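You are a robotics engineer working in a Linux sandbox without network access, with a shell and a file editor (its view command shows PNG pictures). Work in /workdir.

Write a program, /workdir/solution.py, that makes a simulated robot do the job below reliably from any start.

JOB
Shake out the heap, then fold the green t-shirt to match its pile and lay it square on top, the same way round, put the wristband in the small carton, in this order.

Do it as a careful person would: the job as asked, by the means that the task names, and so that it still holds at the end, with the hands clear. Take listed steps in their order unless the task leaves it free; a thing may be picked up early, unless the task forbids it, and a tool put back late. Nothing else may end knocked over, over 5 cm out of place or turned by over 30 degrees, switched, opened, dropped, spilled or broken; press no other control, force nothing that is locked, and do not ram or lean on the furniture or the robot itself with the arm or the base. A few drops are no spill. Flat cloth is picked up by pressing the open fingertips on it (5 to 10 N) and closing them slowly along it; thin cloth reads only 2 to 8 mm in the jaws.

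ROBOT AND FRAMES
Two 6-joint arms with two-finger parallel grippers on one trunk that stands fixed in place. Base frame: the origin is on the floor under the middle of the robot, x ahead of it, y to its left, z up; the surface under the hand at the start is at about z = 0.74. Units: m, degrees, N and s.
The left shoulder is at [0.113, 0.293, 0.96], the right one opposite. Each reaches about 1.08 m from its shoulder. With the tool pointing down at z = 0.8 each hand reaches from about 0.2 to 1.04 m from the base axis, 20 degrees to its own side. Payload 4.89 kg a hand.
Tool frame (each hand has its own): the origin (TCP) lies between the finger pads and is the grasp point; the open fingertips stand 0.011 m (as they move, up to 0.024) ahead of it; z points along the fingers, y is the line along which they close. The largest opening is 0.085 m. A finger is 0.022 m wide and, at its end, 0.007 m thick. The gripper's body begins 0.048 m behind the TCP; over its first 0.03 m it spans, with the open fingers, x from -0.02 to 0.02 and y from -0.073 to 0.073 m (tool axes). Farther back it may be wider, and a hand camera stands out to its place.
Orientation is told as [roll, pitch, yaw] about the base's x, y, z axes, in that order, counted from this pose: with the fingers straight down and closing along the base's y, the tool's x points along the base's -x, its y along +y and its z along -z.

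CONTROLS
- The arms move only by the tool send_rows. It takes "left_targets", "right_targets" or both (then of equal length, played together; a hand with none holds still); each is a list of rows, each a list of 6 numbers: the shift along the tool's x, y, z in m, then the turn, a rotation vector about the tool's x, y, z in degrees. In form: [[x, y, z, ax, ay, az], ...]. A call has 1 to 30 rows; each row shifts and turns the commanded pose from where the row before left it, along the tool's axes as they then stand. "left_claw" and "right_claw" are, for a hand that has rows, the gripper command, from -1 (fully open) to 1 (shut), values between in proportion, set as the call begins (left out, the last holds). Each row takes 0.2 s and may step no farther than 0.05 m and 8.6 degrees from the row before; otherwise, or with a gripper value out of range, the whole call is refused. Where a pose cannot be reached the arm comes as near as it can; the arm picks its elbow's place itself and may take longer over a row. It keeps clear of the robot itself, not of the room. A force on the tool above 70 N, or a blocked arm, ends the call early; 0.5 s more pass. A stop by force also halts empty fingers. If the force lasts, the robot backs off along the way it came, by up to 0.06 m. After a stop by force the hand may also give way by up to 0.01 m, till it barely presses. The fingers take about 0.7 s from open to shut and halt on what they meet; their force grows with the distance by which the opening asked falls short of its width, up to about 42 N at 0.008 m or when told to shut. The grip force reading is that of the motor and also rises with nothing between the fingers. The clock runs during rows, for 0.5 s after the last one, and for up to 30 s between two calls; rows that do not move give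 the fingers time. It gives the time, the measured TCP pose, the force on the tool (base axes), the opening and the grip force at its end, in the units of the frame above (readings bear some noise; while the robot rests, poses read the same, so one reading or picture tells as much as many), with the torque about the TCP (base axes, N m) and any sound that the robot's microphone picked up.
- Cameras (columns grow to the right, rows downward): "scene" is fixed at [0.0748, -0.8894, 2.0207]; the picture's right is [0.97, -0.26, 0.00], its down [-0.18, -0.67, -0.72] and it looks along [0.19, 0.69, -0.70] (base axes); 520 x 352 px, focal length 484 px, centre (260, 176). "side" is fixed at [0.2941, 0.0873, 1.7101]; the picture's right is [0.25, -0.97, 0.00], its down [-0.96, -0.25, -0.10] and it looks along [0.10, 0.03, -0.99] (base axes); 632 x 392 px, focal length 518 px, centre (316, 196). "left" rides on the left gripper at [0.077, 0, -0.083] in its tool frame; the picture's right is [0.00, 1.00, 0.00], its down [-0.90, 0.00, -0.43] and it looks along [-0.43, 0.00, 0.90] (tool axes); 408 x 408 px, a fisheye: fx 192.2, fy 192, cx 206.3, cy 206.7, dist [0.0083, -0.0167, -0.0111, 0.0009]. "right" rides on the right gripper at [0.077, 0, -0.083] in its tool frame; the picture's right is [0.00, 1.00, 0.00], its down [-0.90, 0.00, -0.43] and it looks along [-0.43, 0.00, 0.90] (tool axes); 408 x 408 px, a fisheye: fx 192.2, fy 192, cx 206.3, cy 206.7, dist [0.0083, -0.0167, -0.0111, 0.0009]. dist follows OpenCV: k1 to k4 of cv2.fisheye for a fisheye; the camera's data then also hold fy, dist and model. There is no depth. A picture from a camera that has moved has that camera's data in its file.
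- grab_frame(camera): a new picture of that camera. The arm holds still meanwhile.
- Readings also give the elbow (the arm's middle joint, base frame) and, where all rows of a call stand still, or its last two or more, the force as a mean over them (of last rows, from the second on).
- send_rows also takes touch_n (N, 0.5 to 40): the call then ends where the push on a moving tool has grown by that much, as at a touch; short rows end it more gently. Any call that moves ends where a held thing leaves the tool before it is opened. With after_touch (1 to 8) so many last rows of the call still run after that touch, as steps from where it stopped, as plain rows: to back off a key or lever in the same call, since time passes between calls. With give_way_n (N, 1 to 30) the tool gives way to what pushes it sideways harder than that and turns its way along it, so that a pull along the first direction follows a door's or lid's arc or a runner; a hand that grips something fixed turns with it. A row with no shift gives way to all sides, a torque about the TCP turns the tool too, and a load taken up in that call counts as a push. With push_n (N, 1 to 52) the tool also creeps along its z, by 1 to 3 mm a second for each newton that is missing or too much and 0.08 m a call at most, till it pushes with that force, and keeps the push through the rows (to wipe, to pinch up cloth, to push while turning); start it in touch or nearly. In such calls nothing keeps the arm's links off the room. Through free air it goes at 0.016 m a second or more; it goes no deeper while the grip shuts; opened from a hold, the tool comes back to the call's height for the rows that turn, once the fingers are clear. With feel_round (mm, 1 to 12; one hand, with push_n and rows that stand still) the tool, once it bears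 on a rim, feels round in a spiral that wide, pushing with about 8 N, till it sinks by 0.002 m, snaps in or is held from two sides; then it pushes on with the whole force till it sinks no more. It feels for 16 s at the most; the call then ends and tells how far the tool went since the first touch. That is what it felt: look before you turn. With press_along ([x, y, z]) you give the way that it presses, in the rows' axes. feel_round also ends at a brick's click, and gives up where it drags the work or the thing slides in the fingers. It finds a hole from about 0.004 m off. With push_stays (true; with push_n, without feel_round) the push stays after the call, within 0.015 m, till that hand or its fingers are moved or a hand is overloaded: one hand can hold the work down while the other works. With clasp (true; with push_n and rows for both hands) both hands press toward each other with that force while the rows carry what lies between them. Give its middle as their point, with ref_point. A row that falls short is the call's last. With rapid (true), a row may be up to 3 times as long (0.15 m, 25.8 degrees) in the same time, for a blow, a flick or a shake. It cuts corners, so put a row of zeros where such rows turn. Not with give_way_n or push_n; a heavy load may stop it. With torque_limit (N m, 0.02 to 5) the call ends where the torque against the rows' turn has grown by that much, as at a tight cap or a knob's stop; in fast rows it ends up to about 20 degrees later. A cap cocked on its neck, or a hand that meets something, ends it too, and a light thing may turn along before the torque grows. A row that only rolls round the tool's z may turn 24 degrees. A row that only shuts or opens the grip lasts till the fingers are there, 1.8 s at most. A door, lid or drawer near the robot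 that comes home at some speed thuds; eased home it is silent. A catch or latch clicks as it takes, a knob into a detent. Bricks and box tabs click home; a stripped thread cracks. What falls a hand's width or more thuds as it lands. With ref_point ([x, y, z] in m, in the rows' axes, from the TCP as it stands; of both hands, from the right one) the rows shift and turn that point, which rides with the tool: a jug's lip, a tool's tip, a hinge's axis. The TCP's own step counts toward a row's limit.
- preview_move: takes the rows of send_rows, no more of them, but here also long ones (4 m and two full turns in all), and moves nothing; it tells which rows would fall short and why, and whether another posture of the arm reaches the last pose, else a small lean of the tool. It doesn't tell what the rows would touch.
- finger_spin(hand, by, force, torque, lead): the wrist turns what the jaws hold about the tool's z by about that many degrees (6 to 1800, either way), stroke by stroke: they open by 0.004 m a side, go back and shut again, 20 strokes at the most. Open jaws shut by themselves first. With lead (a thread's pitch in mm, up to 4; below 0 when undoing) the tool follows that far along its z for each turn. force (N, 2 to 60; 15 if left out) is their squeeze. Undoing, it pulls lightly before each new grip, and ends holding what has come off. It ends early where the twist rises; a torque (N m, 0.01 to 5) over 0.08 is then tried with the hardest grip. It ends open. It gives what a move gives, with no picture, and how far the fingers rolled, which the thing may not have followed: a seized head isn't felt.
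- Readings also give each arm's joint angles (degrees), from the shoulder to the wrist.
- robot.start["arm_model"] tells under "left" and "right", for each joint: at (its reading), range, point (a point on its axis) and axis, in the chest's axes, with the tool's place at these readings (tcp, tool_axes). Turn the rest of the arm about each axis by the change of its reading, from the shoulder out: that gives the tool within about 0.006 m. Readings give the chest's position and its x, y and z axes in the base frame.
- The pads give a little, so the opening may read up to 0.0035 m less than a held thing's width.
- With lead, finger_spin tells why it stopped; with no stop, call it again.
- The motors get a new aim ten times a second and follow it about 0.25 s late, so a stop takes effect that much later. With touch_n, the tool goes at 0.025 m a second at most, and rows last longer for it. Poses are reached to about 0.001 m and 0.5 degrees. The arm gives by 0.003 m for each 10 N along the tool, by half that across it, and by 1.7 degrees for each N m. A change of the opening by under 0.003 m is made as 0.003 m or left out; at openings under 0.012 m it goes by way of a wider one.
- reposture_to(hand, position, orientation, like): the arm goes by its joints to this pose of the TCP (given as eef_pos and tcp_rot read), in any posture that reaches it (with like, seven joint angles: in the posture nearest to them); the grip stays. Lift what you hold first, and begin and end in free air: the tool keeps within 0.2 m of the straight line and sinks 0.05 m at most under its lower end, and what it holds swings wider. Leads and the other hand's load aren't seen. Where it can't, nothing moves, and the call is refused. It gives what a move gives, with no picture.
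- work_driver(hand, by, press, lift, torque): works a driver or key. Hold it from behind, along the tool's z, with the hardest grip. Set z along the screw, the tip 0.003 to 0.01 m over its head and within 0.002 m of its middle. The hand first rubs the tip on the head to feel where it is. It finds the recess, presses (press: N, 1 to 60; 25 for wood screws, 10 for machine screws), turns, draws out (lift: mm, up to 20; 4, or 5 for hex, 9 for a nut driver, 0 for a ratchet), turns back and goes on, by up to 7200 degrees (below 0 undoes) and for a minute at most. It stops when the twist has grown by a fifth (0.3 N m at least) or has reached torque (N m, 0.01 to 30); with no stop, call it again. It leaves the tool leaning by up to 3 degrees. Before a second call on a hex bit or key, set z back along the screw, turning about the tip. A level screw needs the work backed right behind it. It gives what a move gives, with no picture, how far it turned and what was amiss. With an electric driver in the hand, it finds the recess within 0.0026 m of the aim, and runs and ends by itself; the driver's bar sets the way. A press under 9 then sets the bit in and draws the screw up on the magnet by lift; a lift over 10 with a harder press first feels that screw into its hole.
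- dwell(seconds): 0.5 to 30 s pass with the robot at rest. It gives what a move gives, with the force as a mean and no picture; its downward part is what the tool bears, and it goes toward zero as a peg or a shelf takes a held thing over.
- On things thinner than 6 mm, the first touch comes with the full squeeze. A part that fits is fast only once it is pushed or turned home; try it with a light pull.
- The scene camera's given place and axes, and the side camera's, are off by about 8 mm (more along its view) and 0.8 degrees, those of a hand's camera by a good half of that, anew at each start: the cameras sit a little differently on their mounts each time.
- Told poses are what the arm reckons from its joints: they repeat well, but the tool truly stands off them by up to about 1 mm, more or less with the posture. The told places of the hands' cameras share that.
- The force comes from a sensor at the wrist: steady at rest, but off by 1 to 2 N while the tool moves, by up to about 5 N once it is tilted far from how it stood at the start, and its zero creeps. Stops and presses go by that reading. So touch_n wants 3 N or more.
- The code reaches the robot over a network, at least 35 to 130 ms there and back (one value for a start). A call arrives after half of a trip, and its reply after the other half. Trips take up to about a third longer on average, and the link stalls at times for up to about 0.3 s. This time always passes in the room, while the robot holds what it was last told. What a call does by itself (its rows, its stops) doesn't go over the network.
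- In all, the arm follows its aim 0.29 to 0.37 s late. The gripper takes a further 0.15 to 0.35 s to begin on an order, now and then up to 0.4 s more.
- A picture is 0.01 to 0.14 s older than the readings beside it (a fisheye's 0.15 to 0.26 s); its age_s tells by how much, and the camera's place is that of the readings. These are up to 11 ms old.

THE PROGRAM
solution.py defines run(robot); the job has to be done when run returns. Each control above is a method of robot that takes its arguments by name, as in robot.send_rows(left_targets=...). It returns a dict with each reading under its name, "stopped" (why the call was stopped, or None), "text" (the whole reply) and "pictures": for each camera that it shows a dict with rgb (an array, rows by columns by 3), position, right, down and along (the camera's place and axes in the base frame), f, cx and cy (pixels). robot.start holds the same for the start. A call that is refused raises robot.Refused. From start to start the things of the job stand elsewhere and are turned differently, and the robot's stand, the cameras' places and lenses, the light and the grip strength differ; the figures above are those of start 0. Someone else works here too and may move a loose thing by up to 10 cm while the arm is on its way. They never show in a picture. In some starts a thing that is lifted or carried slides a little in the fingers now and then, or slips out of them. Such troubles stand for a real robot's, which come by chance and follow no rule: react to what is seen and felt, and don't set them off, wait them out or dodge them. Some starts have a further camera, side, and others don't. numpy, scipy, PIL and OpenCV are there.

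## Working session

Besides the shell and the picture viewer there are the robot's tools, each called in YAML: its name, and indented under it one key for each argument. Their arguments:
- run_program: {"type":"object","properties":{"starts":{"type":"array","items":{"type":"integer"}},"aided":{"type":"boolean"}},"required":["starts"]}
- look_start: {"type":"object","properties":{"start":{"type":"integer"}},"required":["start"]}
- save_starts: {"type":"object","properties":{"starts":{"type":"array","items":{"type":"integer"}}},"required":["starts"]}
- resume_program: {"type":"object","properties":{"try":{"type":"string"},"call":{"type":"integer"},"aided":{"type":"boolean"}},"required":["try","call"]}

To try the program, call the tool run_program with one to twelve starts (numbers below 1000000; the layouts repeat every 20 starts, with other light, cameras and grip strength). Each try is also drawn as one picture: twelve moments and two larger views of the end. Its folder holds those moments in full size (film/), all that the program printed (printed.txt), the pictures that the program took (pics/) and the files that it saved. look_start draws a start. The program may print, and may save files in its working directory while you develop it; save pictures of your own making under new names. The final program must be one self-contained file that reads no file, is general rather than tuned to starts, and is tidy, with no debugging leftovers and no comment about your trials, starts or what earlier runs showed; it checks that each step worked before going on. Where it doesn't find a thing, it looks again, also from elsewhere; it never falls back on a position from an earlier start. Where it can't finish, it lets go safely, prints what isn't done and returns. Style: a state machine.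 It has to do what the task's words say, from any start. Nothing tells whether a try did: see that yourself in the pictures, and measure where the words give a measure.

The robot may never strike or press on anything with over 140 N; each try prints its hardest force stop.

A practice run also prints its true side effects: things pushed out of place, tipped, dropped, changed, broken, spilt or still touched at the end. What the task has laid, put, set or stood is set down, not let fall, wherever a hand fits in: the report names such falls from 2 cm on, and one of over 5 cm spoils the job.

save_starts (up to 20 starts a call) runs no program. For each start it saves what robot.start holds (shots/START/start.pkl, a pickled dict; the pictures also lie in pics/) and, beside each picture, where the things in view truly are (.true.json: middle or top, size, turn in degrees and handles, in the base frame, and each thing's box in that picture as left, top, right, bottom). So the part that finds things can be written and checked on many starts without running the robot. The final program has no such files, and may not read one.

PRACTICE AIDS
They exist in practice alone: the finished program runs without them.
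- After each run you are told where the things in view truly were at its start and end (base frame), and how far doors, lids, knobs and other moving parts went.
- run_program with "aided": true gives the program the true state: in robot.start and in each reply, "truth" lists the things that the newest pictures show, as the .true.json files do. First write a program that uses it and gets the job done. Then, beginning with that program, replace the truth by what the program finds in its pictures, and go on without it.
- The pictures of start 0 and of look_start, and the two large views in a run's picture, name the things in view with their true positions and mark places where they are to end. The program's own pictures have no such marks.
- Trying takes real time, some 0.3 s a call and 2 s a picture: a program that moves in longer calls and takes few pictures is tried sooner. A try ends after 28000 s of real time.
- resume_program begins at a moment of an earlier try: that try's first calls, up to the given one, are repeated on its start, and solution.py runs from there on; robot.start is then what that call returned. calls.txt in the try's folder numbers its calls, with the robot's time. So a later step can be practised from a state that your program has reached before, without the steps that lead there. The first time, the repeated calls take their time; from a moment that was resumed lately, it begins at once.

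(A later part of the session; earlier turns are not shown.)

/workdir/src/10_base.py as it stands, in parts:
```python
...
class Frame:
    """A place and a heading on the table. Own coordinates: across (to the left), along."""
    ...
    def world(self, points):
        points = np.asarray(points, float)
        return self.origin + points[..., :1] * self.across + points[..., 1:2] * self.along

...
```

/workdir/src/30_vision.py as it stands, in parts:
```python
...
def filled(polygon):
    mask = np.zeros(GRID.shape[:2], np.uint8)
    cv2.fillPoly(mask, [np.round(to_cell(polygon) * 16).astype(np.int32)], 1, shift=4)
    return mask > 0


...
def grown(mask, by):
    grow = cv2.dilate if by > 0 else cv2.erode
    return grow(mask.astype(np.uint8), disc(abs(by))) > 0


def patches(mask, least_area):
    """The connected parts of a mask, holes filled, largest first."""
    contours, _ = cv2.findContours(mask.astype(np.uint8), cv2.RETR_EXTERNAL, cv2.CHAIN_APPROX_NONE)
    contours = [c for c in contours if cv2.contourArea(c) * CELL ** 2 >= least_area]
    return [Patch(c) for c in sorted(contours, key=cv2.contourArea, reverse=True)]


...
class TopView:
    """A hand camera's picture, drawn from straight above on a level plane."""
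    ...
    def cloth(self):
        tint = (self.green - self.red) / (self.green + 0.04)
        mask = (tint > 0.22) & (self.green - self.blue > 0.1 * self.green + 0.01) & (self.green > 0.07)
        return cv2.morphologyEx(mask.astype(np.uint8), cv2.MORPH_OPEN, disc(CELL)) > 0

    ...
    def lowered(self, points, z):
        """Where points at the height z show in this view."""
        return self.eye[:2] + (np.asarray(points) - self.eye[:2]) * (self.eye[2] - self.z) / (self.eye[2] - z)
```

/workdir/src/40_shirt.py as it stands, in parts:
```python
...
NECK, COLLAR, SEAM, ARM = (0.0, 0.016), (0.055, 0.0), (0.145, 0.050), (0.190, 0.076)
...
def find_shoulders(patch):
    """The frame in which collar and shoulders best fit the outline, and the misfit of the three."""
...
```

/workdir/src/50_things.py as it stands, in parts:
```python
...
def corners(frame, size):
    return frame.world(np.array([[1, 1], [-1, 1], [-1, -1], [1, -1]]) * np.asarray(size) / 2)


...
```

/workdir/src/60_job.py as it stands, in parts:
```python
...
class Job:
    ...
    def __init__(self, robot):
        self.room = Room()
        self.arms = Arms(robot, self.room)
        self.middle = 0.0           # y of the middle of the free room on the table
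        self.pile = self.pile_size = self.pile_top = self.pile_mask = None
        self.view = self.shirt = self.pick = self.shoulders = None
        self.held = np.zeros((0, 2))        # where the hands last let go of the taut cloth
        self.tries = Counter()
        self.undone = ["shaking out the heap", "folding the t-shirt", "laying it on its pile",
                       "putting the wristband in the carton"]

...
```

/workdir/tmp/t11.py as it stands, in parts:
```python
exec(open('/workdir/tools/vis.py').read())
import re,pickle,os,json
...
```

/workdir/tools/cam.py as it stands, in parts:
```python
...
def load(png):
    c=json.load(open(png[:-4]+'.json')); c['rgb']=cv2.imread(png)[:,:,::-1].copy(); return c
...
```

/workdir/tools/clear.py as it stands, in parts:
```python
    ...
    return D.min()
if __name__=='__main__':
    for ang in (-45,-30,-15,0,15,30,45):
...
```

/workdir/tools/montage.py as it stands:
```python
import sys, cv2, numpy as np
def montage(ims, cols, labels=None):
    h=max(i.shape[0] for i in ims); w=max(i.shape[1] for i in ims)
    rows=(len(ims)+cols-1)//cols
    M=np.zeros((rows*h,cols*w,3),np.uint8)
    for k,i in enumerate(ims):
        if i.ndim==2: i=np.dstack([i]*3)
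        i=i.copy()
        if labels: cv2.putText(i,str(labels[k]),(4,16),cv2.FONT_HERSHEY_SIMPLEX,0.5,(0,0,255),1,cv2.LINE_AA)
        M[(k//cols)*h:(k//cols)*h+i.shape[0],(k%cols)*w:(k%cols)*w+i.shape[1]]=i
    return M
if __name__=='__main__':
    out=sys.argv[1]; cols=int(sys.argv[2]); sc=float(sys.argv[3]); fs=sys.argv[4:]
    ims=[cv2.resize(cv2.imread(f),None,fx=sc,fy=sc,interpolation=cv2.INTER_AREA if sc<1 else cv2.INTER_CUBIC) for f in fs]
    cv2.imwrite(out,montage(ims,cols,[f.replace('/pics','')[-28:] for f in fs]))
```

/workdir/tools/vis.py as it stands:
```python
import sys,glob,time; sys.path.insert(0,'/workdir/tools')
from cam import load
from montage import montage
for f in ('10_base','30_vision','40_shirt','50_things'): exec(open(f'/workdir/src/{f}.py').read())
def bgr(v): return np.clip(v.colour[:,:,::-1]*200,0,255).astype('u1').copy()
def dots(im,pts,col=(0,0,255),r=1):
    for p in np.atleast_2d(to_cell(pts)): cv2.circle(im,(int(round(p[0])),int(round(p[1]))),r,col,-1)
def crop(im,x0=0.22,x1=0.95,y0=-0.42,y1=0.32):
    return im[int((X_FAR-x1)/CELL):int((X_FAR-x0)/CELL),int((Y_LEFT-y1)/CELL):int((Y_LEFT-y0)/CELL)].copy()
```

View /workdir/tmp/m.png

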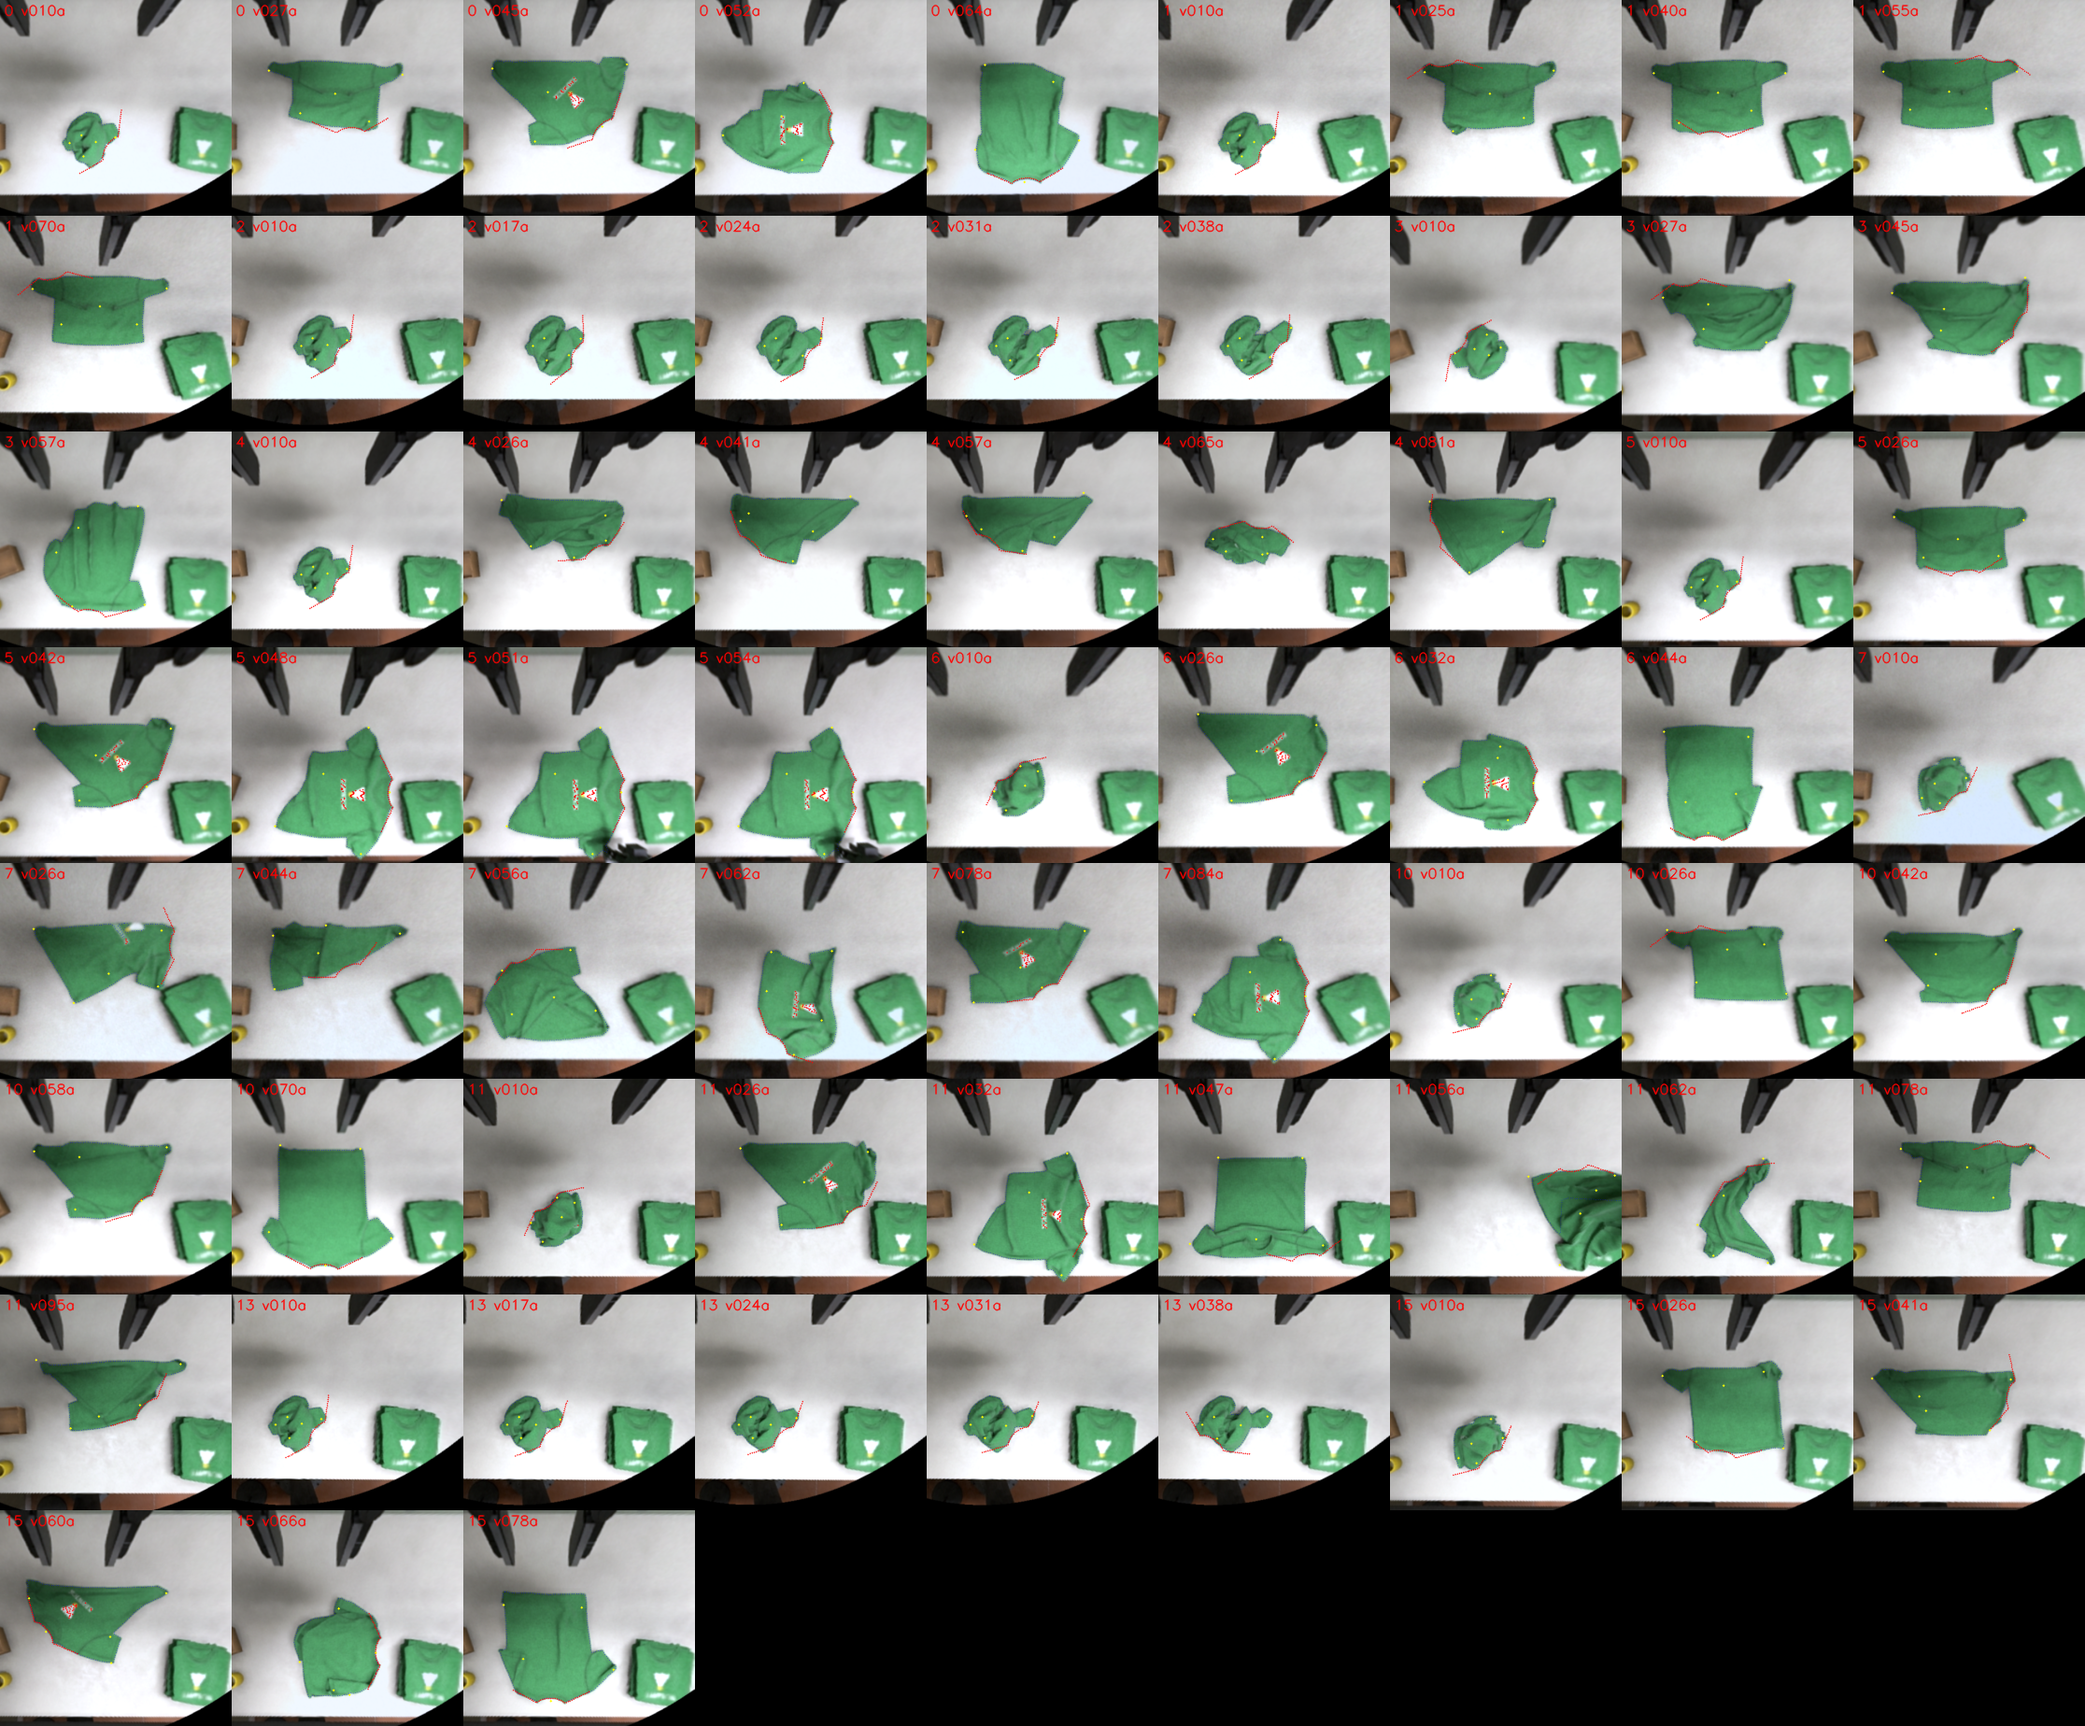

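```bash
cd /workdir && cat > tools/cases.py <<'E'
# collects the assess looks of runs: (start, call, picture file, room, pile, truth)
import re,pickle,os,json,glob,io,ast
class U(pickle.Unpickler):
    def find_class(s,m,n):
        return object if m=='<run_path>' else super().find_class(m,n)
def cases(run,pat='v*a.png'):
    out=[]
    for d in sorted(glob.glob(f'/workdir/runs/{run}_*'),key=lambda d:int(d.split('start')[1])):
        calls=[l.split() for l in open(d+'/calls.txt')]
        grabs=[int(c[0]) for c in calls if c[3]=='grab_frame']
        pics=sorted(f for f in glob.glob(d+'/pics/*.png') if not os.path.basename(f).startswith('000'))
        if len(pics)!=len(grabs): print('mismatch',d,len(pics),len(grabs)); continue
        cks=sorted(glob.glob(d+'/ck_*.pkl'))
        log=open(d+'/log.txt').read().split('\n')
        truths=[ast.literal_eval(log[i-1].split('truth',1)[1].strip()) if 'truth' in log[i-1] else None for i,l in enumerate(log) if l.startswith('assess area')]
        for k,f in enumerate(sorted(glob.glob(d+'/'+pat))):
            n=int(os.path.basename(f)[1:4])
            ck=pickle.load(open([c for c in cks if int(c[-7:-4])<=n][-1],'rb'))
            out.append(dict(start=int(d.split('start')[1]),call=n,pic=pics[grabs.index(n)],room=ck[3],job=ck[4],truth=truths[k] if k<len(truths) and pat=='v*a.png' else None))
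    return out
E
cat > tmp/t12.py <<'E'
exec(open('/workdir/tools/vis.py').read())
from cases import cases
def shirt_of(c):
    view=TopView(load(c['pic']),0.743); pile=Frame(*c['job']['pile'][1:])
    rim=corners(pile,c['job']['pile_size']+0.012)
    hull=cv2.convexHull(np.vstack([rim,view.lowered(rim,0.781)]).astype(np.float32))[:,0]
    return view,patches(grown(grown(view.cloth()&~filled(hull),-0.004),0.004),0.008)[0]
if __name__=='__main__':
  rows=[]
  for c in cases(sys.argv[1]):
    view,sh=shirt_of(c)
    if sh.area<0.05: continue
    fr,costs,h=find_shoulders(sh)
    err=np.linalg.norm(fr.world(NECK)-c['truth']['neck'][:2]) if c['truth'] and 'neck' in c['truth'] else -1
    rows.append((costs[0],c['start'],c['call'],round(sh.area,3),costs.round(2),round(err,3)))
  for r in sorted(rows,key=lambda r:r[0]): print(*r[1:], 'OK' if 0<=r[-1]<0.025 else '')
E
python tmp/t12.py 005
```

```text
6 44 0.141 [0.07 0.59 0.4 ] 0.012 OK
6 32 0.109 [0.08 0.39 0.44] 0.007 OK
0 64 0.144 [0.1  0.24 0.26] 0.012 OK
15 78 0.142 [0.11 0.49 0.18] 0.009 OK
11 32 0.131 [0.12 0.39 0.19] 0.008 OK
5 48 0.133 [0.12 0.11 0.23] 0.006 OK
5 51 0.133 [0.12 0.15 0.24] 0.006 OK
5 54 0.133 [0.12 0.14 0.23] 0.006 OK
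7 84 0.13 [0.15 0.18 0.28] 0.001 OK
15 66 0.095 [0.16 0.48 0.54] 0.007 OK
7 78 0.111 [0.17 0.26 0.2 ] 0.006 OK
10 70 0.165 [0.18 0.32 0.26] 0.007 OK
0 52 0.105 [0.19 0.26 0.5 ] 0.01 OK
15 60 0.099 [0.19 0.25 0.23] 0.01 OK
1 55 0.102 [0.2  0.81 0.38] 0.21 
5 42 0.122 [0.21 0.18 0.17] 0.006 OK
11 95 0.091 [0.21 0.05 0.7 ] 0.013 OK
10 26 0.101 [0.22 0.47 0.91] 0.172 
7 62 0.101 [0.23 0.3  0.69] 0.18 
6 26 0.125 [0.23 0.24 0.34] 0.007 OK
1 25 0.096 [0.23 0.43 0.9 ] 0.21 
10 42 0.104 [0.26 0.15 0.11] 0.002 OK
11 26 0.126 [0.27 0.16 0.53] 0.014 OK
4 26 0.08 [0.27 0.77 0.47] 0.135 
0 27 0.092 [0.29 0.44 0.88] 0.213 
0 45 0.123 [0.32 0.29 0.37] 0.096 
1 70 0.102 [0.32 0.45 0.85] 0.211 
7 26 0.112 [0.32 0.82 0.62] 0.156 
1 40 0.105 [0.32 0.82 0.47] 0.208 
10 58 0.107 [0.33 0.18 0.13] 0.007 OK
11 78 0.101 [0.33 0.49 0.91] 0.175 
7 56 0.121 [0.33 0.29 0.29] 0.094 
11 62 0.055 [0.34 0.7  0.29] 0.093 
4 57 0.078 [0.36 0.36 0.42] 0.127 
3 45 0.107 [0.37 0.4  0.35] 0.095 
11 47 0.148 [0.37 0.73 0.53] 0.164 
5 26 0.093 [0.38 0.46 0.83] 0.125 
15 26 0.121 [0.4  0.82 0.35] 0.252 
3 27 0.099 [0.4  0.51 0.39] 0.097 
11 56 0.093 [0.41 0.34 0.76] 0.167 
7 44 0.082 [0.41 0.44 0.57] 0.299 
4 81 0.096 [0.42 0.66 0.39] 0.449 
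15 41 0.105 [0.43 0.35 0.59] 0.178 
3 57 0.13 [0.43 0.53 0.4 ] 0.088 
4 41 0.081 [0.47 0.35 0.23] 0.094 
```

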